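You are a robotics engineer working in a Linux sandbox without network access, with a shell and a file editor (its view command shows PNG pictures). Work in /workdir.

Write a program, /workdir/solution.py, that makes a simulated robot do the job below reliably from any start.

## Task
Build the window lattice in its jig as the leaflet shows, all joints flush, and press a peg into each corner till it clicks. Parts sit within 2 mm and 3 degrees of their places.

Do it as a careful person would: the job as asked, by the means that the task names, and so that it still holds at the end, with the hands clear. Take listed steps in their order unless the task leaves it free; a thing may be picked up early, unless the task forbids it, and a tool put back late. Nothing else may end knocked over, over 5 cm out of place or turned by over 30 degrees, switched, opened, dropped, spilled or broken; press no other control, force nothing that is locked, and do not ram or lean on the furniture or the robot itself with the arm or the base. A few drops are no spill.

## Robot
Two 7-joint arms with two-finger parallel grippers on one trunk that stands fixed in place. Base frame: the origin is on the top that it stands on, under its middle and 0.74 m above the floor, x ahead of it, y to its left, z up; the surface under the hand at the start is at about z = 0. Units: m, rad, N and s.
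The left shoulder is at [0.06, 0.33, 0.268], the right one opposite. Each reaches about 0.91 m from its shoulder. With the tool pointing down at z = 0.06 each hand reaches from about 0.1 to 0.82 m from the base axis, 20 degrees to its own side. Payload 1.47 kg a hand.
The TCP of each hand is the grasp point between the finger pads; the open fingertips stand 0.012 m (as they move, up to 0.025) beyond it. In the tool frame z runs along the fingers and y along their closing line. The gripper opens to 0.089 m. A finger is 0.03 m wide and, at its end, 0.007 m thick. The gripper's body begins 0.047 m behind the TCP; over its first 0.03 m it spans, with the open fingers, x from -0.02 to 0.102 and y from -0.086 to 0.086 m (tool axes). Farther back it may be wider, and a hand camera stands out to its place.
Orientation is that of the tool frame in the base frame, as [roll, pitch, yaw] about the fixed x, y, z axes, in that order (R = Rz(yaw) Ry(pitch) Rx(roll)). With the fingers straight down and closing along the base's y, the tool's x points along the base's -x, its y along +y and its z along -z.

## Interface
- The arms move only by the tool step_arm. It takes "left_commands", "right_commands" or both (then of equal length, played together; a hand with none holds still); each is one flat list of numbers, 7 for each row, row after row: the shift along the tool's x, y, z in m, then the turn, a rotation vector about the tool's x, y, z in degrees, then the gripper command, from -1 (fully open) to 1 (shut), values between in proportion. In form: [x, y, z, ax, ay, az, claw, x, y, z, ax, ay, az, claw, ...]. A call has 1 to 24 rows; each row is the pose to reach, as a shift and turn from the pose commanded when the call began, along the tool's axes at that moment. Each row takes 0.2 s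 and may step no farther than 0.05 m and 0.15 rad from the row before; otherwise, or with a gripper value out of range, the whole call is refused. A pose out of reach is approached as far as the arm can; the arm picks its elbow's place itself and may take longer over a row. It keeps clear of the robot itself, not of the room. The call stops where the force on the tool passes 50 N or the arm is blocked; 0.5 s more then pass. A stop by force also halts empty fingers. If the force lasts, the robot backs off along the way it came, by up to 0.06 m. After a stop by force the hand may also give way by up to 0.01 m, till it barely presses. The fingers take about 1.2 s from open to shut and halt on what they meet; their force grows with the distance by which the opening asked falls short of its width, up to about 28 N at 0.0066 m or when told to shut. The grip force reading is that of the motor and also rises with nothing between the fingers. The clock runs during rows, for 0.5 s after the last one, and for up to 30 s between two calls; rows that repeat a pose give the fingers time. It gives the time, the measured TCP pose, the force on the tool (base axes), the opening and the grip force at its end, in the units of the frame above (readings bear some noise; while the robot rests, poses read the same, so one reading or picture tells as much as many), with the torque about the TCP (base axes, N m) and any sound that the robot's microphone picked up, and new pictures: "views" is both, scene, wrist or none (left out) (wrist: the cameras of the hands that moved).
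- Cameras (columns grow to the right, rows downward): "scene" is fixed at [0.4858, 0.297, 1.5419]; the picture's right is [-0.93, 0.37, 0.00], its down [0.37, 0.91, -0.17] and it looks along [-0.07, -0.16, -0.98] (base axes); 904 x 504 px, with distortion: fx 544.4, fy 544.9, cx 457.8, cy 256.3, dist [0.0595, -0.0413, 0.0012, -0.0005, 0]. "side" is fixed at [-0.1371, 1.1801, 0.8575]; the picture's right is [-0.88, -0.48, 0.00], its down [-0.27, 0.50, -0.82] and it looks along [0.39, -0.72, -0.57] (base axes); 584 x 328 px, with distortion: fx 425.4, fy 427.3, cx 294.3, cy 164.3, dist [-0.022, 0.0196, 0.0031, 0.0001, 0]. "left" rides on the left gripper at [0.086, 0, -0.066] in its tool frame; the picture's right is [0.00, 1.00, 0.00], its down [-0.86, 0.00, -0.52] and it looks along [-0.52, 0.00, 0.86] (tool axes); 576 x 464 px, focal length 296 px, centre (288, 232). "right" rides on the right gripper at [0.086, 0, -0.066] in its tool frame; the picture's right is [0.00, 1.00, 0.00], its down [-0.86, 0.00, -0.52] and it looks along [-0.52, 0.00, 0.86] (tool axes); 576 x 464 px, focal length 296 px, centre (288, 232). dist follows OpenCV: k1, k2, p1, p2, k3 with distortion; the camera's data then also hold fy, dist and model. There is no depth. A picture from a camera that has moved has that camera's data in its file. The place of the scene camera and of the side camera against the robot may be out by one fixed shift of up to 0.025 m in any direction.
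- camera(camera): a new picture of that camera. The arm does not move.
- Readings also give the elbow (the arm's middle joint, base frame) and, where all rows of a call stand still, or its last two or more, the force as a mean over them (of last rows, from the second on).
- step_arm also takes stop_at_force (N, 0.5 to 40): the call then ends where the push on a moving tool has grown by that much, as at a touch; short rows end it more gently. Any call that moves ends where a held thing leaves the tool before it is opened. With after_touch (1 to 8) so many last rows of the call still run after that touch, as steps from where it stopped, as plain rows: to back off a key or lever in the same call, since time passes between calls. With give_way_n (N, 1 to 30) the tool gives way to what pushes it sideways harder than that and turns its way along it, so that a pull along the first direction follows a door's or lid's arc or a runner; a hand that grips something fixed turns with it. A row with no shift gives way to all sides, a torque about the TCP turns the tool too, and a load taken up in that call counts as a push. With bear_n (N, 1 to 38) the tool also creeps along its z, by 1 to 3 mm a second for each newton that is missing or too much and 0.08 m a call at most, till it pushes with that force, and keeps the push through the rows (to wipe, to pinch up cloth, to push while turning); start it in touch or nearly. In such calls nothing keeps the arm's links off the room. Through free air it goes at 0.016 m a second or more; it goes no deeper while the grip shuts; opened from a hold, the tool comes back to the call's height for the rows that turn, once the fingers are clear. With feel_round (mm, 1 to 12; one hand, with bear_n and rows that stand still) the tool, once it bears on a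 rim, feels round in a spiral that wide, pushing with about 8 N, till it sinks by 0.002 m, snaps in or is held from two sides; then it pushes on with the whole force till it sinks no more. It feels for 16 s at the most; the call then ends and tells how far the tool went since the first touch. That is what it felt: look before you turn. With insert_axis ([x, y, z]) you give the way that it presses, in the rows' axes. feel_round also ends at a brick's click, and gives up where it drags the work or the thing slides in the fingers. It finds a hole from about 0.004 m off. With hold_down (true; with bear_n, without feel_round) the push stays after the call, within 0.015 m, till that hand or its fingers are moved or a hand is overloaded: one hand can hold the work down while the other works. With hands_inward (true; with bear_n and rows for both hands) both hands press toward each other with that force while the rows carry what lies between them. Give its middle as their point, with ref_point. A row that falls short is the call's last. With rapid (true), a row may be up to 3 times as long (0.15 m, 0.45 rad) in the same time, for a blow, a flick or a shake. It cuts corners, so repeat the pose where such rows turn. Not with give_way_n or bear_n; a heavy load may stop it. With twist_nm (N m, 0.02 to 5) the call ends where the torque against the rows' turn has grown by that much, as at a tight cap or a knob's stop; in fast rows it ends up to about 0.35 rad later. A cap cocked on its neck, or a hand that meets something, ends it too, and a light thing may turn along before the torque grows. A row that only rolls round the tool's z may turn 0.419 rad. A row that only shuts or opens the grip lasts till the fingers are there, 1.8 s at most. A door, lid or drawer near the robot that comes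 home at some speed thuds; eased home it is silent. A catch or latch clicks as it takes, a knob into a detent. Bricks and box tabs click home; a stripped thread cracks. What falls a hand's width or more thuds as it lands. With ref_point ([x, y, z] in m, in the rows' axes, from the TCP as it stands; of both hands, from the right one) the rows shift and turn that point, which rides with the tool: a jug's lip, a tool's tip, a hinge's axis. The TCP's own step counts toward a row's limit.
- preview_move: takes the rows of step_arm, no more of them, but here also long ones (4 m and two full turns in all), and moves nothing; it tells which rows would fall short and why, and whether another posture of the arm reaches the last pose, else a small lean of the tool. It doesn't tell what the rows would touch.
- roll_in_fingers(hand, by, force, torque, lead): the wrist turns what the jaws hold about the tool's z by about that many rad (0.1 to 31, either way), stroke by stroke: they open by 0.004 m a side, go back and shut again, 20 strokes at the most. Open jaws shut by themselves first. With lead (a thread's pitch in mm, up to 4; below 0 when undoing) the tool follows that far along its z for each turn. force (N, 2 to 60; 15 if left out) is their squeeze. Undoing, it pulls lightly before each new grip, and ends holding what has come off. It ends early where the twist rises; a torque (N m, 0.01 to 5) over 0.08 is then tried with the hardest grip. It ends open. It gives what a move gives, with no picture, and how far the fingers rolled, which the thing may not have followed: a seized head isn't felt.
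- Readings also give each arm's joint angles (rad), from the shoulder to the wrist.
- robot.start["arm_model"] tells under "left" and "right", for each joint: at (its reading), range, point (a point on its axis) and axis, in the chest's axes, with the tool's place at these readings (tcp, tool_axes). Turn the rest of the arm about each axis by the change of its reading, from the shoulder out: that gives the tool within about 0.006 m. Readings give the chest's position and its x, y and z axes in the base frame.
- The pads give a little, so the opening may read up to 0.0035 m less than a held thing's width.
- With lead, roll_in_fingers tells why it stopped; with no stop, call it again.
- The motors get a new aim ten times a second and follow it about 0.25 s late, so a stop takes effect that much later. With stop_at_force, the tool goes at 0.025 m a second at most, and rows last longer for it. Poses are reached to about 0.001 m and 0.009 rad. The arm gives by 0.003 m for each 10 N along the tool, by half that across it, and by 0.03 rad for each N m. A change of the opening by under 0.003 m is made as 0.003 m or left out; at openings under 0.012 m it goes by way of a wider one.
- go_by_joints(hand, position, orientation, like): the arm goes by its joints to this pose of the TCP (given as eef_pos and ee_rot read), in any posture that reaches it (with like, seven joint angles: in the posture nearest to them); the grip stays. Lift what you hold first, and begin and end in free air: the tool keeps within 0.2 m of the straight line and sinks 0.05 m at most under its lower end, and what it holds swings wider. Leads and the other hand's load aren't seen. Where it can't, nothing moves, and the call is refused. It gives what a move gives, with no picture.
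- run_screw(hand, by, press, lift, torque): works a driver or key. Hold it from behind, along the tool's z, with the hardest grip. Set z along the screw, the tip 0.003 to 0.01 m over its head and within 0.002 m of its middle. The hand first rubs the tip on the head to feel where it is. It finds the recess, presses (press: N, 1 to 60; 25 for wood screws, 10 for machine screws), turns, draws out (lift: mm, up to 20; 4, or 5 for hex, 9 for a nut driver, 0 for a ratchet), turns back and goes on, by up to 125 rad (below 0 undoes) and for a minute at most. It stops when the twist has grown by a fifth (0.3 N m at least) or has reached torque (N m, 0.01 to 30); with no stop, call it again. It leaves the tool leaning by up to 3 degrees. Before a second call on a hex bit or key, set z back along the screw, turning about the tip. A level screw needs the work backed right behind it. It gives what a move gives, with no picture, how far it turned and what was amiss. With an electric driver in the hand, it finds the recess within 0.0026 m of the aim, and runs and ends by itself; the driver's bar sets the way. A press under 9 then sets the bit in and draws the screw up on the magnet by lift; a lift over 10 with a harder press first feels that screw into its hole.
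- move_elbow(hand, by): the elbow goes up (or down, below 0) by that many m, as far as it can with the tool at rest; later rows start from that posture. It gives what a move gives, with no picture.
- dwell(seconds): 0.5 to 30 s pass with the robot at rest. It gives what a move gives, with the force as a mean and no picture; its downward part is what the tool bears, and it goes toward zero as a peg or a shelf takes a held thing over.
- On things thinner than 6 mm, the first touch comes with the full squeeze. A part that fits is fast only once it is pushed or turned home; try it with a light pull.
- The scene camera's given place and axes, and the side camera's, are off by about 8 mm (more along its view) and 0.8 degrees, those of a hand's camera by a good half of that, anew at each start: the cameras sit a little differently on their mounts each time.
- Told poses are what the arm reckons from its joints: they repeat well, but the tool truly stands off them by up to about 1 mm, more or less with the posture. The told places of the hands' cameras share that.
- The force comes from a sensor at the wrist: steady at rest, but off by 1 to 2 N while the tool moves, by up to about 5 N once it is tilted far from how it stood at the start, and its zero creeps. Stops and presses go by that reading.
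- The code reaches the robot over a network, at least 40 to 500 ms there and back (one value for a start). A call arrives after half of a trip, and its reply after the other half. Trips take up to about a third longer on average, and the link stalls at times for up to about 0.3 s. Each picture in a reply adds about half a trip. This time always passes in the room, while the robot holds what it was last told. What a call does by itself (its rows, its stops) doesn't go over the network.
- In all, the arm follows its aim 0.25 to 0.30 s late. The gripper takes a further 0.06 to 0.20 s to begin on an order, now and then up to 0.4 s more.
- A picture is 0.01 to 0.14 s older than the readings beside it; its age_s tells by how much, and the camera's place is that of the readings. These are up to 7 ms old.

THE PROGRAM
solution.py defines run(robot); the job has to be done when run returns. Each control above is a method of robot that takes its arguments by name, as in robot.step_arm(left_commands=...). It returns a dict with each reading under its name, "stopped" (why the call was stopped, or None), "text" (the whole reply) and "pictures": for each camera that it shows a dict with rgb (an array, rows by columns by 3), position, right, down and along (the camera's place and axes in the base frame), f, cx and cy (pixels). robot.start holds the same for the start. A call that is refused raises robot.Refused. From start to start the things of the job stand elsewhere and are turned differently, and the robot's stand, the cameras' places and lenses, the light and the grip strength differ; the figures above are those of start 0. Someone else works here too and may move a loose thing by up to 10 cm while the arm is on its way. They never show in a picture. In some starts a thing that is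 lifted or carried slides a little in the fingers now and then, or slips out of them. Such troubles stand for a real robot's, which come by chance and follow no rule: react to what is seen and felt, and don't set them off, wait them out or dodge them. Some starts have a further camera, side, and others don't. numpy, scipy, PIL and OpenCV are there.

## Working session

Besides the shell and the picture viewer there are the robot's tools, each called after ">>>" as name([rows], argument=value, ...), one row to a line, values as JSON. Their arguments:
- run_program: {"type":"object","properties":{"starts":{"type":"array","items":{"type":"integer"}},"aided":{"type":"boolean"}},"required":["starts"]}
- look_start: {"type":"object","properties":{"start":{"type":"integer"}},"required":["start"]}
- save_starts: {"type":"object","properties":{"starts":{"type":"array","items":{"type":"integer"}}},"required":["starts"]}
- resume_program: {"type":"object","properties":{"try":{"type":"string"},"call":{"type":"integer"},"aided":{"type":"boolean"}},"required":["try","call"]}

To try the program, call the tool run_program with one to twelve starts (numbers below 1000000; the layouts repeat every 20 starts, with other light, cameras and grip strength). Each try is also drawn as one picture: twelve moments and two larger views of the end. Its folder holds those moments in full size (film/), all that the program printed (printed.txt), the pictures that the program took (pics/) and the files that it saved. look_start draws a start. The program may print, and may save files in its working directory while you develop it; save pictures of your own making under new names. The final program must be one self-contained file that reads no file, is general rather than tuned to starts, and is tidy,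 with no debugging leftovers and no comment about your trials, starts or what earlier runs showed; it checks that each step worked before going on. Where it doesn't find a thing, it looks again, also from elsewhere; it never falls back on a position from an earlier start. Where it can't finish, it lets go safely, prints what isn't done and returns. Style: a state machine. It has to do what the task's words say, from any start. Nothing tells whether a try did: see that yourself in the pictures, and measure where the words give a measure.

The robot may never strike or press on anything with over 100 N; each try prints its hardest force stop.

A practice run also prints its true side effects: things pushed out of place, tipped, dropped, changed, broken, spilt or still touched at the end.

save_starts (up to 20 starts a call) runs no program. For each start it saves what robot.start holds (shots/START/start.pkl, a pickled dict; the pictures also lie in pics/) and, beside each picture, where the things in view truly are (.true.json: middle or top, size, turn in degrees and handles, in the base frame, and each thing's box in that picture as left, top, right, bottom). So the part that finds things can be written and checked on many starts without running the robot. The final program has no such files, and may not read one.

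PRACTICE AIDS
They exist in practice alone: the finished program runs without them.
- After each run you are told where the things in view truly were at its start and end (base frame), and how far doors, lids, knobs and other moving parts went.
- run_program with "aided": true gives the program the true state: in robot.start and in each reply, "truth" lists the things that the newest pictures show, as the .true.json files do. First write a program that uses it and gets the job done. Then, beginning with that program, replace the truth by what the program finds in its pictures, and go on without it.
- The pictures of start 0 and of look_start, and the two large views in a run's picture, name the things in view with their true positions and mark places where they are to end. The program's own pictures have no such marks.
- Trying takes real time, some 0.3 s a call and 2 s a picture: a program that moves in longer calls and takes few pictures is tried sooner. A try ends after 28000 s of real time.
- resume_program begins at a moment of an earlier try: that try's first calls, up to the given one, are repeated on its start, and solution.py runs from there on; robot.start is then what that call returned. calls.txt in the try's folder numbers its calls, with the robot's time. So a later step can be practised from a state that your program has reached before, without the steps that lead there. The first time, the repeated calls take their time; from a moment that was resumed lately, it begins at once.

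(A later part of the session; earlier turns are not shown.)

View /workdir/m.png

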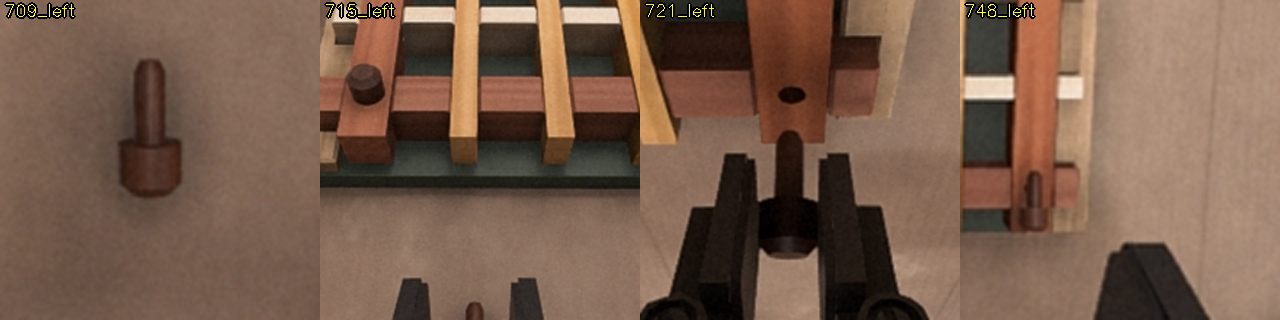

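```bash
cd /workdir; wc -l src/*.py solution.py; cat build.sh
```

```text
    94 src/a_head.py
   132 src/b_kit.py
    78 src/c_view.py
    92 src/d_fit.py
    61 src/d_jig.py
   158 src/d_parts.py
   100 src/d_pegs.py
   235 src/e_arm.py
    89 src/f_grips.py
   522 src/g_job.py
  1541 solution.py
  3102 total
#!/bin/bash
# ./build.sh -> lib only; ./build.sh dev [extra.py] -> solution with wrapper; ./build.sh final
cd /workdir
cat src/*.py > dev/lib.py
case $1 in
dev) cat dev/lib.py $2 dev/wrap.py > solution.py;;
resume) (cat dev/lib.py $4; python3 -c "
import pickle
print('RESUME=',repr([s for s in pickle.load(open('runs/$2/snaps.pkl','rb')) if s[0]==$3][0]))"; cat dev/wrap.py) > solution.py;;
final) grep -v '^ *trace(' dev/lib.py > solution.py;;
esac
```

```bash
cd /workdir; cat src/d_pegs.py; cat src/g_job.py | head -420
```

```text
# ----------------------------------------------------------------- finding the pegs
# A peg's frame lies in the middle of its head, with x toward its tip.

HEAD_RADIUS = 8 * MM
PEG_CROWN, PEG_SHOULDER, PEG_TIP = -7.75 * MM, 5.25 * MM, 25.25 * MM
PEG_PROFILES = ([(PEG_CROWN, 5.5 * MM), (-PEG_SHOULDER, HEAD_RADIUS), (PEG_SHOULDER, HEAD_RADIUS)],
                [(PEG_SHOULDER, 4 * MM), (PEG_TIP - 3 * MM, 4 * MM), (PEG_TIP, 2.5 * MM)])
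PEG_SOLIDS = [np.array([(x, r * np.cos(a), r * np.sin(a)) for x, r in profile for a in np.arange(24) * 15 * DEG])
              for profile in PEG_PROFILES]
# The ways in which a peg rests, as its pitch and its height: lying level, lying on its tip,
# hanging in a hole of its stand, stuck in the mouth of a hole, and standing on its head.
PEG_RESTS = ((0, HEAD_RADIUS), (13 * DEG, 9 * MM), (90 * DEG, 31 * MM), (90 * DEG, 18 * MM),
             (-90 * DEG, -PEG_CROWN))


def peg_outline(eye):
    """The silhouette of head and shaft as seen from the eye."""
    sight = unit(-eye)
    plane = np.linalg.svd(sight[None])[2][1:]

    def flatten(points):
        return np.float32((points - eye) @ plane.T / ((points - eye) @ sight)[:, None] * norm(eye) / MM)

    hulls = [solid[cv2.convexHull(flatten(solid), returnPoints=False)[:, 0]] for solid in PEG_SOLIDS]
    edges = []
    for hull, other in zip(hulls, hulls[::-1]):
        sides = np.roll(hull, -1, 0) - hull
        lengths = norm(sides @ plane.T, axis=1)
        stations = np.arange(0, lengths.sum(), 2 * MM)
        side = np.searchsorted(lengths.cumsum(), stations)
        points = hull[side] + sides[side] * (1 - (lengths.cumsum()[side] - stations) / lengths[side])[:, None]
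        inward = unit(np.cross(sides[side], sight))
        inward *= np.sign(np.sum(inward * (hull.mean(0) - points), 1))[:, None]
        cover = flatten(other)
        free = [cv2.pointPolygonTest(cover, point.tolist(), True) < -0.7 for point in flatten(points)]
        edges.append(np.stack([points, np.cross(inward, sight), inward], 1)[free])
    return np.concatenate(edges)


def darkness(view, points):
    """How much these points look like a peg's dark wood. The jig's plate is dark too, but green."""
    lightness, redness, _ = np.moveaxis(sample(view.tones, view.project(points)), -1, 0)
    return np.maximum(2.5 * np.minimum(redness, 0.13) - lightness, 0) * (redness > -0.07)


def dark_spots(view):
    """Places that look like a peg, best first."""
    pitch, radius = 2 * MM, view.eye[2]
    middle = view.on_plane(view.centre, 0)[:2]
    grid = level_grid(middle - radius, middle + radius, HEAD_RADIUS, pitch)
    dark = np.where(view.sees(grid), np.minimum(darkness(view, grid), 1), 0.2)

    def around(distance):
        steps = np.round(ring(distance / pitch)[:, :2]).astype(int)
        return np.sort([np.roll(dark, step, (0, 1)) for step in steps], axis=0)

    core = np.minimum(cv2.blur(dark, (7, 7)), around(5 * MM)[3])
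    score = cv2.GaussianBlur(core - around(15 * MM)[7], (0, 0), 0.7)
    tops = (score > 0.1) & (score == cv2.dilate(score, np.ones((11, 11), np.uint8)))
    return grid[tops][np.argsort(-score[tops])][:60]


def peg_shapes(view, near):
    """Head places and yaws near a point at which the shape of a lying peg stands out, best first."""
    shaft = np.linspace(9 * MM * X, 23 * MM * X, 8)
    inside = np.r_[ring(5 * MM), shaft]
    outside = np.r_[ring(12 * MM)[2:-1], shaft[2:] + 8 * MM * Y, shaft[2:] - 8 * MM * Y]
    heads = level_grid(near[:2] - 0.02, near[:2] + 0.02, near[2], 2 * MM).reshape(-1, 1, 3)
    shapes = []
    for yaw in np.arange(0, 360, 15) * DEG:
        core, border = (np.minimum(darkness(view, heads + apply(pose_at(yaw=yaw), points)), 1).mean(1)
                        for points in (inside, outside))
        shapes.append((max(core - border), heads[np.argmax(core - border), 0], yaw))
    return [shape[1:] for shape in sorted(shapes, key=lambda shape: -shape[0])]


def peg_mark(view, pose):
    """The share of the silhouette at which a peg's dark wood stands out from what is around it."""
    points, _, inward = placed(pose, peg_outline(apply(inv(pose), view.eye))).transpose(1, 0, 2)
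    inside, outside = (darkness(view, points + d * inward) for d in (2 * MM, -2.5 * MM))
    return np.sum((inside > 0.35) & (inside > outside + 0.2) & view.sees(points)) / (len(points) + 3)


def make_out_peg(views, jig, spot, eye):
    """The best fit of a peg that was seen at that spot from the eye."""
    pegs = [Sighting(None, pose_at(spot), 0)]
    for ground, (pitch, z) in product((0, PLATE_TOP, COMB_TOP, LATTICE_TOP), PEG_RESTS):
        near = eye + (spot - eye) * (ground + z - eye[2]) / (spot[2] - eye[2])
        if ground not in relief(jig, near + ring(0.01)):
            continue
        upright = abs(pitch) > 1
        spread = leeway((1, 4, 4), 0.5) if upright else leeway((4, 4, 0.3), (0.1, 0.5, 20))
        for head, yaw in [(near, 0)] if upright else peg_shapes(views[-1], near)[:3]:
            pose = fit(views, peg_outline, pose_at(head, yaw, pitch), spread, (6, 4, 2, 1.5)).pose
            result = fit(views, peg_outline, pose_at(pose[:3, 3], angles_of(pose)[0], pitch), spread, [1.5])
            mark = np.mean([peg_mark(view, result.pose) for view in views])
            if relief(jig, result.pose[:3, 3] + ring(6 * MM)).max() == ground:
                pegs.append(Sighting(None, result.pose, (2 * mark + result.support) / 3))
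    return max(pegs, key=lambda peg: peg.mark)



# ---------------------------------------------------------------- the state machine

CARRY_HEIGHT = 0.062
SETBACKS_PER_PART = 8


class State(Enum):
    FIND_JIG = auto()
    CALIBRATE = auto()
    CHOOSE = auto()
    FIND_BAR = auto()
    PICK_BAR = auto()
    FREE_BAR = auto()
    TURN_BAR = auto()
    CARRY_BAR = auto()
    SEAT_BAR = auto()
    PRESS_BAR = auto()
    FIND_PEG = auto()
    LAY_OUT_PEG = auto()
    CHECK_PEG = auto()
    PICK_PEG = auto()
    CARRY_PEG = auto()
    SET_PEG = auto()
    PRESS_PEG = auto()
    RECOVER = auto()
    FINISH = auto()


class Job:
    """Each state has a method of its name, which returns the next state or raises Setback."""

    def __init__(self, robot):
        self.robot = robot
        readings = dict(robot.start)
        self.left, self.right = (Arm(robot, name, readings) for name in ("left", "right"))
        self.arm = self.left
        self.state = State.FIND_JIG
        self.centre = (self.left.pose + self.right.pose)[:3, 3] * (0.5, 0.5, 0)
        self.bars_to_lay = [(kind, offset) for kind in KINDS for offset in kind.seats]
        self.laid = []
        self.corners_to_peg = [np.array([x, y, LATTICE_TOP]) for y, x in product(STILE.seats, RAIL.seats)]
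        self.pegged = []
        self.part = None  # the Sighting of the part in work
        self.views = []  # the close views of it
        self.held = None  # its pose in the tool's frame while it is gripped
        self.goal = None  # a bar's seat in the jig's frame
        self.bench = None  # where pegs are laid out
        self.tried = []  # poses of parts and grips that have come to nothing
        self.setbacks = 0

    def run(self):
        while self.state is not None:
            trace("STATE", self.state.name)
            try:
                self.state = getattr(self, self.state.name.lower())()
            except (Setback, self.robot.Refused) as setback:
                print(f"{self.state.name}: {setback}")
                self.setbacks += 1
                self.state = State.FINISH if self.state is State.RECOVER else State.RECOVER

    @property
    def kind(self):
        return self.bars_to_lay[0][0]

    @property
    def other_arm(self):
        return self.left if self.arm is self.right else self.right

    @property
    def corner(self):
        return self.corners_to_peg[0]

    def use(self, arm):
        if arm is not self.arm:
            self.arm.park()
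            self.arm = arm

    def survey(self, aside):
        """A view from high up, that far to the arm's side of the jig."""
        side = self.arm.side
        eye = (0.35 + 0.03 * (self.setbacks % 3), self.centre[1] + side * aside, 0.45)
        self.arm.travel(eye_at(eye, side * 90 * DEG, 22 * DEG))
        return self.arm.look()

    def look_closely(self, target, height, yaws):
        """Takes two views of the target, apart along the first yaw that is in reach, if any is."""
        arm = self.arm
        toward_room = X * np.sign(self.centre[0] + 0.03 - target[0])
        for retreat, yaw in product((0, 0.04, 0.08, 0.12), yaws):
            above = pose_at(target * (1, 1, 0) + retreat * toward_room, yaw)
            first, second = (eye_at(apply(above, (height * out, 0, height)), yaw, tilt * DEG)
                             for out, tilt in ((0.18, 33), (-0.22, 15)))
            if arm.approach(first, second):
                self.views = [arm.look()]
                arm.move(second)
                self.views.append(arm.look())
                return True
        return False

    def tries_at(self, pose):
        return sum(np.less(gap(pose, other), (6 * MM, 15 * DEG)).all() for other in self.tried)

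    def check_grip(self, *widths):
        if not min(widths) - 3.5 * MM < self.arm.opening < max(widths) + 3.5 * MM:
            raise Setback("the fingers don't hold the part")

    def let_go(self):
        self.arm.grip(self.arm.opening + 7 * MM)
        self.arm.trust_reading(1)
        self.held = None

    def part_done(self):
        self.setbacks = 0
        return State.CHOOSE

    # the jig

    def find_jig(self):
        if self.setbacks:
            views = [self.survey(aside) for aside in (0.25, 0)]
        else:
            views = [View(picture) for picture in self.robot.start["pictures"].values()]
        rough = spot_jig(views)
        if rough is None:
            raise Setback("the jig wasn't found")
        self.centre = rough[:3, 3]
        return State.CALIBRATE

    def calibrate(self):
        """One arm looks at the jig from four sides and touches its plate."""
        self.use(self.right if self.right.jig is None else self.left)
        arm, views = self.arm, []
        arm.table_tone = table_tone(self.survey(0.33))
        height = 0.3 + 0.015 * (self.setbacks % 4)
        for yaw, tilt, aside in ((0, 20, 0.05), (90, 20, 0), (180, 15, 0.09), (180, 15, -0.09)):
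            yaw, tilt = arm.side * yaw * DEG, tilt * DEG
            arm.travel(eye_at(apply(pose_at(self.centre, yaw), (-0.05, arm.side * aside, height)), yaw, tilt))
            views.append(arm.look())
        result = calibrate(views)
        if result is None:
            raise Setback("the jig wasn't made out")
        mount, jig = result
        trace("jig", jig[:3, 3] / MM, angles_of(jig) / DEG, "mount", step_of(mount) / MM)
        arm.grip(0)
        arm.move(jig @ tool_at((0, 0, PLATE_TOP + FINGER_REACH + 0.01), np.pi))
        if not arm.feel(-0.02 * Z, 4):
            raise Setback("the jig's plate wasn't felt")
        error = arm.pose[2, 3] - PLATE_TOP - FINGER_REACH
        trace("height error", error / MM)
        arm.height_error += error
        arm.aim = shifted(arm.aim, -error * Z)
        arm.mount, arm.jig, self.centre = mount, jig, jig[:3, 3]
        return self.part_done()

    def choose(self):
        if self.left.jig is None:
            return State.FIND_JIG if self.setbacks else State.CALIBRATE
        if self.bars_to_lay:
            self.use(self.right if self.kind.upper else self.left)
            return State.FIND_BAR
        if self.corners_to_peg:
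            self.use(self.left)
            return State.FIND_PEG
        return State.FINISH

    # the bars

    def is_built_in(self, pose):
        """Whether a bar seen at that pose is one that was laid, or one of the jig's combs."""
        pose = inv(self.arm.jig) @ pose
        fixed = [kind.seat(offset) for kind, offset in self.laid] + [RAIL.seat(s * 0.138) for s in (1, -1)]
        return any(same_bar(pose, other) for other in fixed) and pose[2, 3] < LATTICE_TOP

    def find_bar(self):
        """Finds the loose bar nearest to the jig. After a setback, it may lie on the jig itself."""
        arm, kind = self.arm, self.kind
        searches = [(0.4, 0.08)] * bool(self.setbacks) + list(product((0.7, 0.4), (0.33, 0.48)))
        for least, aside in searches:
            view = self.survey(aside)
            bars = [make_out_bar([view], kind, stripe, view.eye, 0.75) for stripe in stripes(view, kind)
                    if in_the_open(apply(stripe, [-0.04 * X, 0.04 * X]), arm.jig).any()]
            trace("survey", *(f"{bar.pose[:3, 3] / MM} {bar.mark:.2f}/{bar.kind.turns}" for bar in bars))
            bars = [bar for bar in bars if bar.mark > least and not self.is_built_in(bar.pose)]
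            for bar in sorted(bars, key=lambda bar: abs(bar.pose[1, 3] - self.centre[1])):
                yaw = wrap(angles_of(bar.pose)[0] + 90 * DEG, arm.side * 110 * DEG, np.pi)
                if self.look_closely(bar.pose[:3, 3], 0.275, (yaw, yaw + np.pi)):
                    self.part = make_out_bar(self.views, kind, bar.pose, view.eye, 0.93)
                    trace("fine", self.part.pose[:3, 3] / MM, angles_of(self.part.pose) / DEG, self.part.mark, self.part.kind.turns)
                    if self.part.mark > 0.55 and not self.is_built_in(self.part.pose):
                        return State.PICK_BAR
        raise Setback(f"no {kind.name} was found")

    def pick_bar(self):
        arm, kind = self.arm, self.part.kind
        width = 2 * kind.half_size[1]
        for grip, bar in sorted(bar_grips(arm, self.part, self.views), key=lambda option: self.tries_at(option[0])):
            above, near = (grip @ pose_at(-distance * Z) for distance in (0.09, 0.025))
            if arm.approach(above, grip, opening=width + 9 * MM + 0.015 * gap(bar, self.part.pose)[1]):
                break
        else:
            raise Setback(f"the {kind.name} is out of reach")
        self.tried.append(grip)
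        if arm.feel(0.065 * grip[:3, 2], 4):
            return State.FREE_BAR
        check = fit([arm.look()], kind.outline, self.part.pose, FLAT / 3, (6, 4, 3, 2))
        trace("check", step_of(inv(self.part.pose) @ check.pose) / MM, check.support)
        if check.share(abs(kind.outline[:, 1, 0]) > 0.9) < 0.75:
            raise Setback(f"the {kind.name} is no longer where it was")
        arm.settle(near)
        if arm.feel(0.025 * grip[:3, 2], 4):
            if gap(arm.pose, grip)[0] > kind.grip_depth - 8 * MM:
                return State.FREE_BAR
            arm.move(arm.aim @ pose_at(-1.5 * MM * Z))
        arm.grip(0)
        self.held = inv(arm.pose) @ bar @ pose_at(roll=kind.turns * 90 * DEG)
        self.check_grip(width)
        self.tried.pop()
        return State.TURN_BAR if kind.turns else State.CARRY_BAR

    def free_bar(self):
        """The hand had no room at the bar: the shut fingers drag it over the table to its freer side."""
        arm, bar = self.arm, self.part.pose
        _, half_width, top = self.part.kind.half_size
        if bar[2, 3] < top + 5 * MM:
            strip = level_grid((-0.08, half_width + 4 * MM), (0.08, half_width + 0.02), top, 3 * MM).reshape(-1, 3)
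            side = min((1, -1), key=lambda s: clutter(self.views, apply(bar, strip * (1, s, 1))))
            spot = bar @ pose_at((0, side * 2 * MM, top), roll=inward_roll(arm, bar))
            above = min((spot @ tool_at(FINGER_REACH * Z, turn) for turn in (0, np.pi)), key=arm.twist)
            above = shifted(above, 0.015 * Z + bar[:3, 0] * (bar[:3, 0] @ (arm.off_foot(bar, 0.23) - bar)[:3, 3]))
            if arm.approach(shifted(above, 0.04 * Z), above, opening=0) and arm.feel(-0.06 * Z, 3):
                arm.play(arm.path([shifted(arm.aim, side * 0.014 * bar[:3, 1])], 2 * MM, 0.05), bear_n=4)
                arm.trust_reading(1)
        raise Setback(f"the fingers had no room at the {self.kind.name}")

    def turn_bar(self):
        """Gives a toppled bar a quarter turn: the hands lean apart and one passes it to the other."""
        giver, taker = self.arm, self.other_arm
        place = pose_at((self.centre[0], 0, 0.17))
        level = tool_at((0, 0, 0), -giver.side * 90 * DEG)
        level = shifted(level, -apply(level, self.held[:3, 3]))
        # The bar's top has to face the hand that takes it. Upside down, it is passed twice.
        facing = round((level @ self.held)[0, 2])
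        lean = pose_at(pitch=(10 - 45 * (facing or 1)) * DEG)
        grip = (grip_on(self.kind, -0.027 if self.kind.upper else -0.044) if facing
                else grip_on(replace(self.kind, turns=1), -0.075))
        grip = pose_at(yaw=giver.side * 90 * DEG) @ grip
        give, take = place @ lean @ level, place @ lean @ pose_at(pitch=(facing or 1) * 90 * DEG) @ grip
        lifted = at_height(giver.aim @ self.held, place[2, 3])
        giver.move(*(bar @ inv(self.held) for bar in (lifted, place @ shifted(lifted, -lifted[:3, 3]))), speed=0.1)
        giver.straighten()
        giver.move(place @ level, give, speed=0.1)
        giver.settle(give)
        try:
            if not taker.approach(take @ pose_at(-0.05 * Z), take, opening=0.05):
                raise Setback(f"the other hand can't reach the {self.kind.name}")
            taker.feel(0.05 * take[:3, 2], 6)
            taker.grip(0)
            if taker.opening < 8 * MM:
                raise Setback(f"the other hand missed the {self.kind.name}")
        except Setback:
            taker.park()
            giver.move(place @ level, speed=0.1)
            raise
        self.arm, self.held = taker, inv(taker.pose) @ giver.pose @ self.held
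        giver.grip(0.045)
        giver.move(giver.aim @ pose_at(-0.06 * Z))
        giver.park()
        taker.move(place @ grip, speed=0.1)
        return State.CARRY_BAR if facing else State.TURN_BAR

    def carry_bar(self):
        """Carries the bar low, turns it beside the jig and brings it over its seat."""
        arm, tool = self.arm, inv(self.held)
        seats = [self.kind.seat(self.bars_to_lay[0][1]) @ pose_at(yaw=turn) for turn in (0, np.pi)]
        self.goal = min(seats, key=lambda seat: gap(arm.aim, arm.jig @ seat @ tool)[1]
                        + 0.3 * arm.twist(arm.jig @ seat @ tool) ** 2)
        lifted = shifted(arm.aim @ self.held, 0.02 * Z)
        height = max(lifted[2, 3], CARRY_HEIGHT)
        seat = at_height(arm.jig @ self.goal, CARRY_HEIGHT)
        yaw, aside = angles_of(lifted)[0], lifted[1, 3] - self.centre[1]
        abreast, beside = (self.centre + (0, y, height) for y in (aside, np.clip(aside, -0.28, 0.28)))
        way_out = [at_height(lifted, height), pose_at(abreast, *angles_of(lifted)), pose_at(beside, yaw)]
        way_in = [pose_at(beside, angles_of(seat)[0]), shifted(seat, (beside - seat[:3, 3]) * Y), seat]
        arm.move(*(bar @ tool for bar in way_out), speed=0.1)
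        arm.straighten()
        arm.move(*(bar @ tool for bar in way_in), speed=0.1)
        self.check_grip(2 * self.kind.half_width)
        return State.SEAT_BAR

    def seat_bar(self):
        arm, kind = self.arm, self.kind
        view = arm.look()
        bar = fit_held_bar(view, kind, view.tool @ self.held)
        jig = refit_jig(view, arm.jig, self.laid, [(kind, bar.pose)])
        trace("held", step_of(inv(view.tool @ self.held) @ bar.pose) / MM, bar.support, "jig", step_of(inv(arm.jig @ self.goal) @ jig.pose @ self.goal) / MM, jig.support)
        self.held = inv(view.tool) @ bar.pose
        seated = (jig.pose if jig.support > 0.6 else arm.jig) @ self.goal @ inv(self.held)
        rise = (LATTICE_TOP if kind.upper else COMB_TOP) - PLATE_TOP + 5 * MM
        arm.move(at_height(seated, arm.aim[2, 3]), shifted(seated, rise * Z), speed=0.05)
        arm.settle(shifted(seated, rise * Z))
        arm.feel(-(rise + 3 * MM) * Z, 8)
        trace("proud", step_of(inv(seated) @ arm.pose) / MM)
        if arm.pose[2, 3] - seated[2, 3] > 5.5 * MM:
            arm.play([arm.aim] * 2, bear_n=8, feel_round=6, insert_axis=(-arm.aim[2, :3]).tolist())
            trace("felt", step_of(inv(seated) @ arm.pose) / MM)
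        self.let_go()
        return State.PRESS_BAR

    def press_bar(self):
        """Presses near both ends of the bar with shut fingers, and measures that it is flush."""
        arm = self.arm
        flush = LATTICE_TOP + FINGER_REACH
        arm.rise(flush + 0.02)
        arm.asked_opening = 0
        yaw = wrap(angles_of(self.goal)[0], yaw_of(arm.aim), np.pi)
        for along in (0.082, -0.082):
            above = at_height(arm.jig @ tool_at(apply(self.goal, along * X), yaw), flush + 0.025)
            arm.move(at_height(arm.aim, above[2, 3]), above)
            with suppress(Setback):
                arm.feel(-0.035 * Z, 15)
            if MM < arm.pose[2, 3] - flush < 9 * MM:
                arm.press(35, lambda: arm.pose[2, 3] - flush < 0.5 * MM)
            trace("pressed", (arm.pose[2, 3] - flush) / MM)
            if not -2 * MM < arm.pose[2, 3] - flush < MM:
                raise Setback(f"the {self.kind.name} isn't flush")
        self.laid.append(self.bars_to_lay.pop(0))
        return self.part_done()

    # the pegs

    def is_pressed_in(self, peg):
        return any(norm((apply(self.arm.jig, corner) - peg[:3, 3])[:2]) < 0.012 for corner in self.pegged)

    def examine_peg(self, spot, eye):
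        """Looks closely at a spot. Returns whether a loose peg is there."""
        if not self.look_closely(spot, 0.19, np.array([90, 45, 135, 180, 270, 315]) * DEG):
            return False
        view = self.views[-1]
        leads = [(spot, eye)] + [(s, view.eye) for s in dark_spots(view) if norm((s - spot)[:2]) < 0.03]
        pegs = [make_out_peg(self.views, self.arm.jig, *lead) for lead in leads[:3]]
        self.part = max(pegs, key=lambda peg: peg.mark)
        trace("peg", self.part.pose[:3, 3] / MM, angles_of(self.part.pose) / DEG, self.part.mark)
        return self.part.mark > 0.7 and not self.is_pressed_in(self.part.pose)

    def choose_bench(self, view):
        """A bare place beside the jig with room for the slanted hand; the peg's tip faces the jig."""
        places = [pose_at(self.centre + (x, y, HEAD_RADIUS), -90 * DEG)
                  for x in (0.06, 0.03, 0.09, 0, -0.03, -0.06) for y in (0.23, 0.2, 0.26)]
        floor = level_grid((-0.13, -0.05), (0.04, 0.05), -HEAD_RADIUS, 4 * MM).reshape(-1, 3)
        self.bench = min(places, key=lambda place: round(clutter([view], apply(place, floor)), 2))

    def find_peg(self):
        """Finds the loose peg nearest to the bench. After a setback, it may lie on the jig itself."""
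        jig = self.arm.jig
        searches = [(0.65, 0)] * bool(self.setbacks) + list(product((0.82, 0.6), (0.33, 0.48, 0)))
        for least, aside in searches:
            view = self.survey(aside)
            if aside == 0.33 or self.bench is None:
                self.choose_bench(view)
            pegs = [make_out_peg([view], jig, spot, view.eye) for spot in dark_spots(view)
                    if spot[0] > 0 and in_the_open(spot, jig) and not (aside and relief(jig, spot))]
            pegs = sorted((peg for peg in pegs if not self.is_pressed_in(peg.pose)), key=lambda peg: -peg.mark)
            trace("survey", *(f"{peg.pose[:3, 3] / MM} {peg.mark:.2f}" for peg in pegs[:6]))
            spots = [peg.pose[:3, 3] for peg in pegs[:5] if peg.mark > least]
            for spot in sorted(spots, key=lambda s: self.tries_at(pose_at(s)) + norm(s - self.bench[:3, 3])):
                self.tried.append(pose_at(spot))
                if self.examine_peg(spot, view.eye):
                    return State.PICK_PEG if self.part.pose[2, 0] < -0.98 else State.LAY_OUT_PEG
        raise Setback("no peg was found")

    def take_peg(self, grips):
        """Closes the fingers on the peg with the first of the grips that is in reach."""
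        arm = self.arm
        for grip, width in sorted(grips, key=lambda option: self.tries_at(option[0])):
            above = shifted(grip, 0.045 * Z)
            if arm.approach(above, grip, opening=width + 8 * MM):
                break
        else:
            raise Setback("the peg is out of reach")
        self.tried.append(grip)
        view = arm.look()
        check = fit([view], peg_outline, self.part.pose, leeway(1, (0.1, 0.5, 2)), (6, 4, 3, 2))
        trace("check", step_of(inv(self.part.pose) @ check.pose) / MM, check.support, peg_mark(view, check.pose))
        if peg_mark(view, check.pose) < 0.4:
            raise Setback("the peg is no longer where it was")
        arm.settle(above)
        if arm.feel(-0.045 * Z, 4):
            if arm.pose[2, 3] - grip[2, 3] > 4 * MM:
                raise Setback("the fingers met something beside the peg")
            arm.move(shifted(arm.aim, MM * Z))
        arm.grip(0)
        self.held = inv(arm.pose) @ self.part.pose
        self.held[1, 3] *= width > 2 * HEAD_RADIUS
        self.check_grip(width, 2 * HEAD_RADIUS)
        self.tried.pop()

    def lay_out_peg(self):
        """Lays the peg on the bench: the right way round, if the hand could take it from straight above."""
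        arm, peg = self.arm, self.part.pose
        self.take_peg(peg_grips(arm, peg, self.views))
        tilt = PEG_TILT if peg[2, 0] > 0.9 else tilt_of(arm.aim)
        yaw = yaw_of(arm.aim) + angles_of(self.bench)[0] - angles_of(peg)[0]
        down = tool_at((0, 0, 0), yaw if abs(tilt) < 0.1 else np.sign(tilt) * 90 * DEG, tilt)
        down = shifted(down, self.bench[:3, 3] - apply(down, self.held[:3, 3]))
        lifted, above = shifted(arm.aim, 0.045 * Z), shifted(down, 0.05 * Z)
        clear = arm.off_foot(lifted, 0.3)
        arm.move(lifted, clear, tool_at(clear[:3, 3], yaw_of(clear)), speed=0.12)
        arm.straighten()
        arm.move(tool_at(above[:3, 3], yaw_of(above)), above, shifted(down, 0.016 * Z), speed=0.12)
        arm.feel(-0.02 * Z, 3)
        self.let_go()
        return State.CHECK_PEG

    def check_peg(self):
        if not self.examine_peg(self.bench[:3, 3], self.bench[:3, 3] + Z):
            raise Setback("the peg isn't where it was laid")
        if gap(self.part.pose, self.bench)[1] > 30 * DEG:
            raise Setback("the peg doesn't lie the right way round yet")
```

```bash
cd /workdir; sed -n 415,530p src/g_job.py; cat src/f_grips.py
```

```text
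    def check_peg(self):
        if not self.examine_peg(self.bench[:3, 3], self.bench[:3, 3] + Z):
            raise Setback("the peg isn't where it was laid")
        if gap(self.part.pose, self.bench)[1] > 30 * DEG:
            raise Setback("the peg doesn't lie the right way round yet")
        return State.PICK_PEG

    def pick_peg(self):
        """Takes the peg by its head in such a way that the hand can hold it tip down."""
        peg = self.part.pose
        if peg[2, 0] < -0.98:
            self.take_peg(peg_grips(self.arm, peg, self.views))
        else:
            grip = pose_at((*peg[:2, 3], 0), angles_of(peg)[0] + np.pi) @ low_grip(PEG_TILT)
            self.take_peg([(grip, 2 * HEAD_RADIUS)])
        return State.CARRY_PEG

    def peg_upright(self, tip, yaw):
        """The tool pose that holds the peg tip down, with its tip at that place."""
        axis = self.held[:3, 0]
        tool = tool_at((0, 0, 0), yaw, -np.arctan2(axis[0], axis[2]))
        return shifted(tool, tip - apply(tool @ self.held, PEG_TIP * X))

    def carry_peg(self):
        """Turns the peg upright beside the jig and carries it along a rail to its corner."""
        arm = self.arm
        arm.move(shifted(arm.aim, 0.06 * Z), speed=0.1)
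        hole = self.corner + 0.02 * Z
        tips = apply(arm.jig, [(hole[0], self.bench[1, 3] - self.centre[1], hole[2]), hole])
        checks = arm.can_reach, partial(arm.approach, opening=0)
        for gets_there, yaw in product(checks, (90, 45, 20, 135, 180, 270)):
            way = [self.peg_upright(tip, yaw * DEG) for tip in tips]
            if all(map(arm.suits, way)) and gets_there(*way, shifted(way[-1], -0.035 * Z)):
                arm.move(*way, speed=0.15)
                self.check_grip(2 * HEAD_RADIUS)
                return State.SET_PEG
        raise Setback("the corner is out of reach")

    def set_peg(self):
        arm = self.arm
        view = arm.look()
        peg = fit([view], peg_outline, view.tool @ self.held, leeway((2, 0.5, 0.3), (0.1, 0.5, 0.5)), (8, 5, 3, 2))
        jig = refit_jig(view, arm.jig, self.laid)
        trace("held", step_of(inv(view.tool @ self.held) @ peg.pose) / MM, peg.support, "jig", (apply(jig.pose, self.corner) - apply(arm.jig, self.corner)) / MM, jig.support)
        self.held = inv(view.tool) @ peg.pose
        entry = self.peg_upright(apply(jig.pose, self.corner), yaw_of(arm.aim))
        for offset in ((0, 0), (2, 0), (-2, 0), (0, 2), (0, -2), (4, 0), (-4, 0)):
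            above = shifted(entry, apply(pose_at(yaw=yaw_of(entry)), (*offset, 4)) * MM)
            arm.move(at_height(arm.aim, above[2, 3]), above, speed=0.05)
            arm.settle(above)
            arm.feel(-0.015 * Z, 4)
            self.check_grip(2 * HEAD_RADIUS)
            trace("depth", offset, (entry[2, 3] - arm.pose[2, 3]) / MM)
            if entry[2, 3] - arm.pose[2, 3] > 5 * MM:
                self.let_go()
                trace("look", arm.look().opening)
                return State.PRESS_PEG
        raise Setback("the peg doesn't find its hole")

    def press_peg(self):
        """Presses on the peg's head with shut fingers till it clicks."""
        arm = self.arm
        home = apply(arm.jig, self.corner + (PEG_SHOULDER - PEG_CROWN + FINGER_REACH) * Z)
        above = tool_at(home + 0.025 * Z, yaw_of(arm.aim))
        arm.move(at_height(arm.aim, above[2, 3]), speed=0.08)
        arm.asked_opening, arm.heard = 0, ""
        arm.move(above)
        if not arm.feel(-0.03 * Z, 4):
            raise Setback("the peg isn't in its hole")
        trace("touched", (arm.pose[2, 3] - home[2]) / MM)
        arm.press(41, arm.heard_click)
        trace("pressed", (arm.pose[2, 3] - home[2]) / MM, arm.heard_click())
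        if arm.heard_click() or abs(arm.pose[2, 3] - home[2]) < MM:
            arm.play([shifted(arm.aim, -2.5 * MM * Z)])
            self.pegged.append(self.corners_to_peg.pop(0))
            return self.part_done()
        self.setbacks += 1
        return State.PRESS_PEG if self.setbacks < SETBACKS_PER_PART else State.FINISH

    # setbacks and the end

    def recover(self):
        """Sets down whatever is held and clears the hand, so that the part can be looked for afresh."""
        arm = self.arm
        trace("look", arm.look().opening)
        if self.held is not None:
            if arm.opening > 5 * MM:
                with suppress(Setback):
                    arm.feel(-arm.aim[2, 3] * Z, 3)
            self.let_go()
        arm.rise(TRAVEL_HEIGHT)
        trace("look", arm.look().opening)
        return State.CHOOSE if self.setbacks < SETBACKS_PER_PART else State.FINISH

    def finish(self):
        for arm in (self.arm, self.other_arm):
            try:
                arm.park()
            except (Setback, self.robot.Refused) as setback:
                print(f"FINISH: {setback}")
        undone = [f"the {kind.name} at {offset / MM:+.0f} mm" for kind, offset in self.bars_to_lay]
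        undone += [f"the peg at ({x / MM:+.0f}, {y / MM:+.0f}) mm" for x, y, _ in self.corners_to_peg]
        print("Not done: " + ", ".join(undone) if undone else "The lattice is built and pegged.")


def run(robot):
    Job(robot).run()
# ---------------------------------------------------------------------------- grips

# Near its own foot the arm only reaches down with the hand tilted.
TILTS = (0, 30 * DEG, -22 * DEG)
PEG_TILT = 57 * DEG


def grip_places(kind):
    """Where along a bar the fingers will fit into the lattice.

    A toppled bar is taken toward one end, which leaves room for the other hand.
    """
    if kind.turns:
        return -0.075, -0.11
    return (-0.027, 0.027, -0.08, 0.08) if kind.upper else (0, -0.044, 0.044, -0.086, 0.086)


def grip_on(kind, along, tilt=0.0, lean=0.0):
    """The tool's pose in the frame of a bar that it grips from above. Slanted fingers go less deep."""
    top = kind.half_size[2]
    depth = min(kind.grip_depth, 2 * top - 3 * MM) - 0.012 * (abs(tilt) + abs(lean))
    return tool_at((along, 0, top), tilt=tilt) @ pose_at((depth - FINGER_REACH) * Z)


def clutter(views, points):
    """How unlike the bare table these points look, from 0 to 1."""
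    tones = [np.where(view.sees(points)[:, None], sample(view.tones, view.project(points)), 1) for view in views]
    return np.clip(norm(np.array(tones) * (3, 8, 8), axis=2) - 0.6, 0, 1).mean()


def finger_room(width, z):
    """Points that the open fingers pass on either side of a part of that width."""
    return [(x, s * (width / 2 + y * MM), z) for x in np.linspace(-0.015, 0.015, 11)
            for y in (5, 7, 9, 12, 15, 19) for s in (1, -1)]


def inward_roll(arm, bar):
    """Far from the jig the hand leans inward, away from whatever stands next to the workplace."""
    return bar[0, 0] * np.interp(bar[1, 3] - arm.jig[1, 3], (-0.46, -0.39, 0.39, 0.46), (-17, 0, 0, 17)) * DEG


def bar_grips(arm, bar, views):
    """Tool poses that grip the bar, each with the pose that the bar then takes, best first."""
    kind, (yaw, pitch, roll) = bar.kind, angles_of(bar.pose)
    _, half_width, top = kind.half_size
    middle = np.r_[bar.pose[:2, 3], max(bar.pose[2, 3], top)]
    lean = inward_roll(arm, bar.pose) * min(top / half_width, 1)
    grips = []
    tilts = [0] if kind.turns else TILTS
    for along, aside, turn, tilt in product(grip_places(kind), (0, 2.5 * MM, -2.5 * MM), (0, np.pi), tilts):
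        gripped = pose_at(middle, yaw, pitch, roll + lean) @ pose_at(aside * Y)
        tool = gripped @ pose_at(yaw=turn) @ grip_on(kind, along, tilt, lean)
        room = apply(bar.pose @ pose_at(aside * Y, turn) @ pose_at(along * X), finger_room(2 * half_width, top))
        cost = clutter(views, room) + 2 * abs(along) + 30 * abs(aside) + 0.5 * bool(tilt) + 0.08 * arm.twist(tool)
        grips.append((cost, tool, gripped))
    return [grip[1:] for grip in sorted(grips, key=lambda grip: grip[0])]


def low_grip(tilt):
    """The tool pose that has its pads round a head that lies on the origin, just clear of the ground."""
    if not tilt:
        return tool_at((FINGER_REACH + 1.5 * MM) * Z)
    tool = tool_at((0, 0, 0), tilt=tilt)
    corner = np.array([np.sign(tilt) * 8 * MM * np.cos(tilt) ** 2, 0, 1.2 * MM])
    return shifted(tool, corner - apply(tool, (-0.015 * np.sign(tilt), 0, FINGER_REACH)))


def peg_grips(arm, peg, views):
    """Tool poses that take a peg across its head, end to end or askew, each with that width, best first."""
    yaw, pitch, _ = angles_of(peg)
    ground = max(peg[2, 3] - HEAD_RADIUS, 0) * (peg[2, 3] > 15 * MM)
    if abs(pitch) > 80 * DEG:
        yaw, ways = 0, [((0, 0, 0), turn * DEG, 2 * HEAD_RADIUS, 0) for turn in range(0, 360, 45)]
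    else:
        ways = [((along, 0, 0), turn, 2 * HEAD_RADIUS, abs(along) * 8)
                for along, turn in product((0, 0.008, -0.008), (0, np.pi))]
        ways += [(((PEG_CROWN + PEG_TIP) / 2, aside, 0), turn, PEG_TIP - PEG_CROWN, abs(aside) * 8)
                 for aside, turn in product((0, 0.009, -0.009), (np.pi / 2, -np.pi / 2))]
        ways += [((0, 0, 0), turn * DEG, PEG_TIP - PEG_CROWN, 0.2) for turn in range(45, 360, 90)]
    grips = []
    for (place, turn, width, drawback), tilt in product(ways, (*TILTS, PEG_TILT)):
        frame = pose_at((*peg[:2, 3], ground), yaw) @ pose_at(place, turn)
        tool = frame @ low_grip(tilt)
        room = apply(frame, finger_room(width, 0))
        cost = 2 * np.mean(relief(arm.jig, room) > ground + 3 * MM) if ground else clutter(views, room)
        cost += drawback + 9 * width + max(0.3 * tilt, -0.6 * tilt) + 0.15 * (arm.twist(tool) / np.pi) ** 8
        if not (tilt and drawback and any(place)):
            grips.append((cost, tool, width))
    return [grip[1:] for grip in sorted(grips, key=lambda grip: grip[0])]
```

```bash
cd /workdir; cat src/d_fit.py; cat dev/off.py; cat dev/t20.py; ls runs | tail -15; ls /tmp/*.pkl
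```

```text
# --------------------------------------------------------------------- edge fitting


def find_edges(view, pose, outline, reach):
    """Looks across each sample of an outline, at that pose in the camera's frame, for its edge.

    Returns the pixels found, the outward normals, and which samples were seen and found.
    """
    points, along, inward = placed(pose, outline).transpose(1, 0, 2)
    at, ahead, inside = (view.project(points + MM * d, np.eye(4)) for d in (0, along, inward))
    tangent = unit(ahead - at)
    normal = tangent[:, ::-1] * [1, -1]
    normal *= np.where(np.sum(normal * (inside - at), 1) > 0, -1, 1)[:, None]
    steps = np.arange(-reach - 1.5, reach + 1.6, 0.5)
    line = at[:, None] + steps[:, None] * normal[:, None]
    sight = (inv(pose)[:3, 3] - outline[:, 0]) * outline[:, 2]
    grazed_chamfer = (outline[:, 2, 2] == 1) & (norm(sight[:, :2], axis=1) > sight[:, 2])
    seen = (sample(view.clear, line).min(1) > 0.99) & (points[:, 2] > 0.02) & ~grazed_chamfer
    colours = np.mean([sample(view.rgb, line + k * tangent[:, None], cv2.INTER_CUBIC)
                       for k in (-1, 0, 1)], axis=0)
    face = colours[:, :2].mean(1, keepdims=True)
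    # Shade changes the lightness within a face, so a change of hue counts for more.
    change = colours - face
    change -= 0.5 * unit(face) * np.sum(change * unit(face), 2, keepdims=True)
    distance = norm(change, axis=2) / (norm(face, axis=2) + 60)
    slope = distance[:, 2:] - distance[:, :-2]
    peak = slope[:, 1:-1].argmax(1) + 1
    before, best, after = (slope[np.arange(len(at)), peak + k] for k in (-1, 0, 1))
    offset = steps[peak + 1] + 0.25 * (after - before) / np.maximum(2 * best - before - after, 1e-6)
    found = seen & (best > 0.018) & (best >= np.maximum(before, after))
    return at + np.where(found, offset, 0)[:, None] * normal, normal, seen, found


def solve(views, outline, poses_in_views, spread, reaches):
    """Fits the parameters of poses_in_views, which start at 0 and are known to `spread`.

    `outline` is an array, or a function of the eye's place in the model's frame. Returns the
    parameters and, for each view, which samples were seen and which of them matched.
    """
    spread = np.asarray(spread, float)
    x = np.zeros(len(spread))

    def misses(x):
        return [np.sum((view.project(apply(pose, points), np.eye(4)) - pixels) * normal, 1)
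                for view, pose, (points, pixels, normal, _, _)
                in zip(views, poses_in_views(x * spread), matches)]

    for reach in reaches:
        matches = []
        for view, pose in zip(views, poses_in_views(x * spread)):
            edges = outline(inv(pose)[:3, 3]) if callable(outline) else outline
            matches.append((edges[:, 0], *find_edges(view, pose, edges, reach)))
        found = np.concatenate([m[4] for m in matches])
        miss = np.concatenate(misses(x))[found]
        slopes = np.transpose([(np.concatenate(misses(x + d))[found] - miss) / 0.01
                               for d in 0.01 * np.eye(len(x))])
        step = np.zeros(len(x))
        for scale in np.geomspace(reach, max(0.4, reach / 6), 6):
            weighted = slopes.T / (1 + ((miss + slopes @ step) / scale) ** 2)
            step = -np.linalg.solve(weighted @ slopes + np.eye(len(x)), weighted @ miss + x)
        x += step
    return x * spread, [(m[3], m[4] & (abs(miss) < 1)) for m, miss in zip(matches, misses(x))]


@dataclass
class Fit:
    """A fitted pose, with the outline's samples that were seen and that matched, view after view."""

    pose: np.ndarray
    seen: np.ndarray
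    matched: np.ndarray

    def share(self, which):
        which = np.resize(which, len(self.seen))
        return self.matched[which].sum() / max(self.seen[which].sum(), 5)

    @property
    def support(self):
        return self.matched.sum() / max(self.seen.sum(), 12)


def leeway(shift, turn):
    """How far a pose may be off, from mm and degrees along and about its own axes."""
    return np.r_[np.ones(3) * shift * MM, np.ones(3) * turn * DEG]


def fit(views, outline, pose, spread, reaches=(4, 3, 2, 1.5)):
    starts = [inv(view.pose) @ pose for view in views]
    step, marks = solve(views, outline, lambda x: [s @ nudge(x) for s in starts], spread, reaches)
    return Fit(pose @ nudge(step), *np.hstack(marks))

import os,sys,glob,pickle,time
os.system('/workdir/build.sh')
import lib
from lib import *
from mont import mont,lab
lib.trace=lambda *a:None
np.set_printoptions(suppress=True,precision=2,linewidth=200)
def load(path):
    out=[]
    for l in pickle.load(open(path+'/log.pkl','rb')):
        t=l['told']
        v=View(dict(rgb=l['pic']['rgb'],f=l['focal'],cx=288,cy=232,right=t[:3,0],down=t[:3,1],along=t[:3,2],position=t[:3,3]),l['tool'],l['opening'],l['mount'],l.get('tone',0))
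        v.log=l; out.append(v)
    return out
def P(p): return np.r_[p[:3,3]*1e3,angles_of(p)/DEG]
def draw(v,items,scale=1.5,crop=None,txt=None):
    im=cv2.resize(np.uint8(v.rgb),None,fx=scale,fy=scale,interpolation=cv2.INTER_CUBIC)
    for it in items:
        pts,ok=it if isinstance(it,tuple) else (it,np.ones(len(it)))
        for u,o in zip(v.project(pts),ok):
            if abs(u).max()<2000: cv2.circle(im,tuple(np.int32(((u+.5)*scale-.5)*16)),18,(0,80,255) if o else (255,0,255),-1,cv2.LINE_AA,4)
    if crop is not None:
        c,r=crop; c=np.int32(v.project(np.array(c))*scale); im=np.pad(im,((r,r),(r,r),(0,0)))[max(c[1],0):max(c[1],0)+2*r,max(c[0],0):max(c[0],0)+2*r]
    return lab(im,v.log['tag'] if txt is None else txt)
KN={'lattice stile':STILE,'lower lattice bar':LOWER,'lattice rail':RAIL,'cross lattice bar':CROSS}
from t17 import *
for par in eval(sys.argv[1]):
  lib.WR,lib.CAP,lib.TH,lib.TD=par
  T={True:[],False:[]}
  for r,l,heads in cases:
    v=mk(l); jig=l['jig']; sp=dark_spots(v)
    for h in heads:
        pegs=[make_out_peg([v],jig,s,v.eye) for s in sp if norm(s-h)<0.025][:3]
        T['survey' in l['tag']].append((round(float(max([p.mark for p in pegs]+[0])),2),r[-3:]))
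  for k in T: print(par,k,len(T[k]),np.percentile([t[0] for t in T[k]],[2,10,50]),sorted(T[k])[:12],flush=True)
023_start115
023_start116
023_start117
024_start120
024_start121
024_start122
024_start123
024_start124
024_start125
024_start126
024_start127
024_start128
024_start129
024_start130
024_start131
/tmp/pegcases.pkl
```

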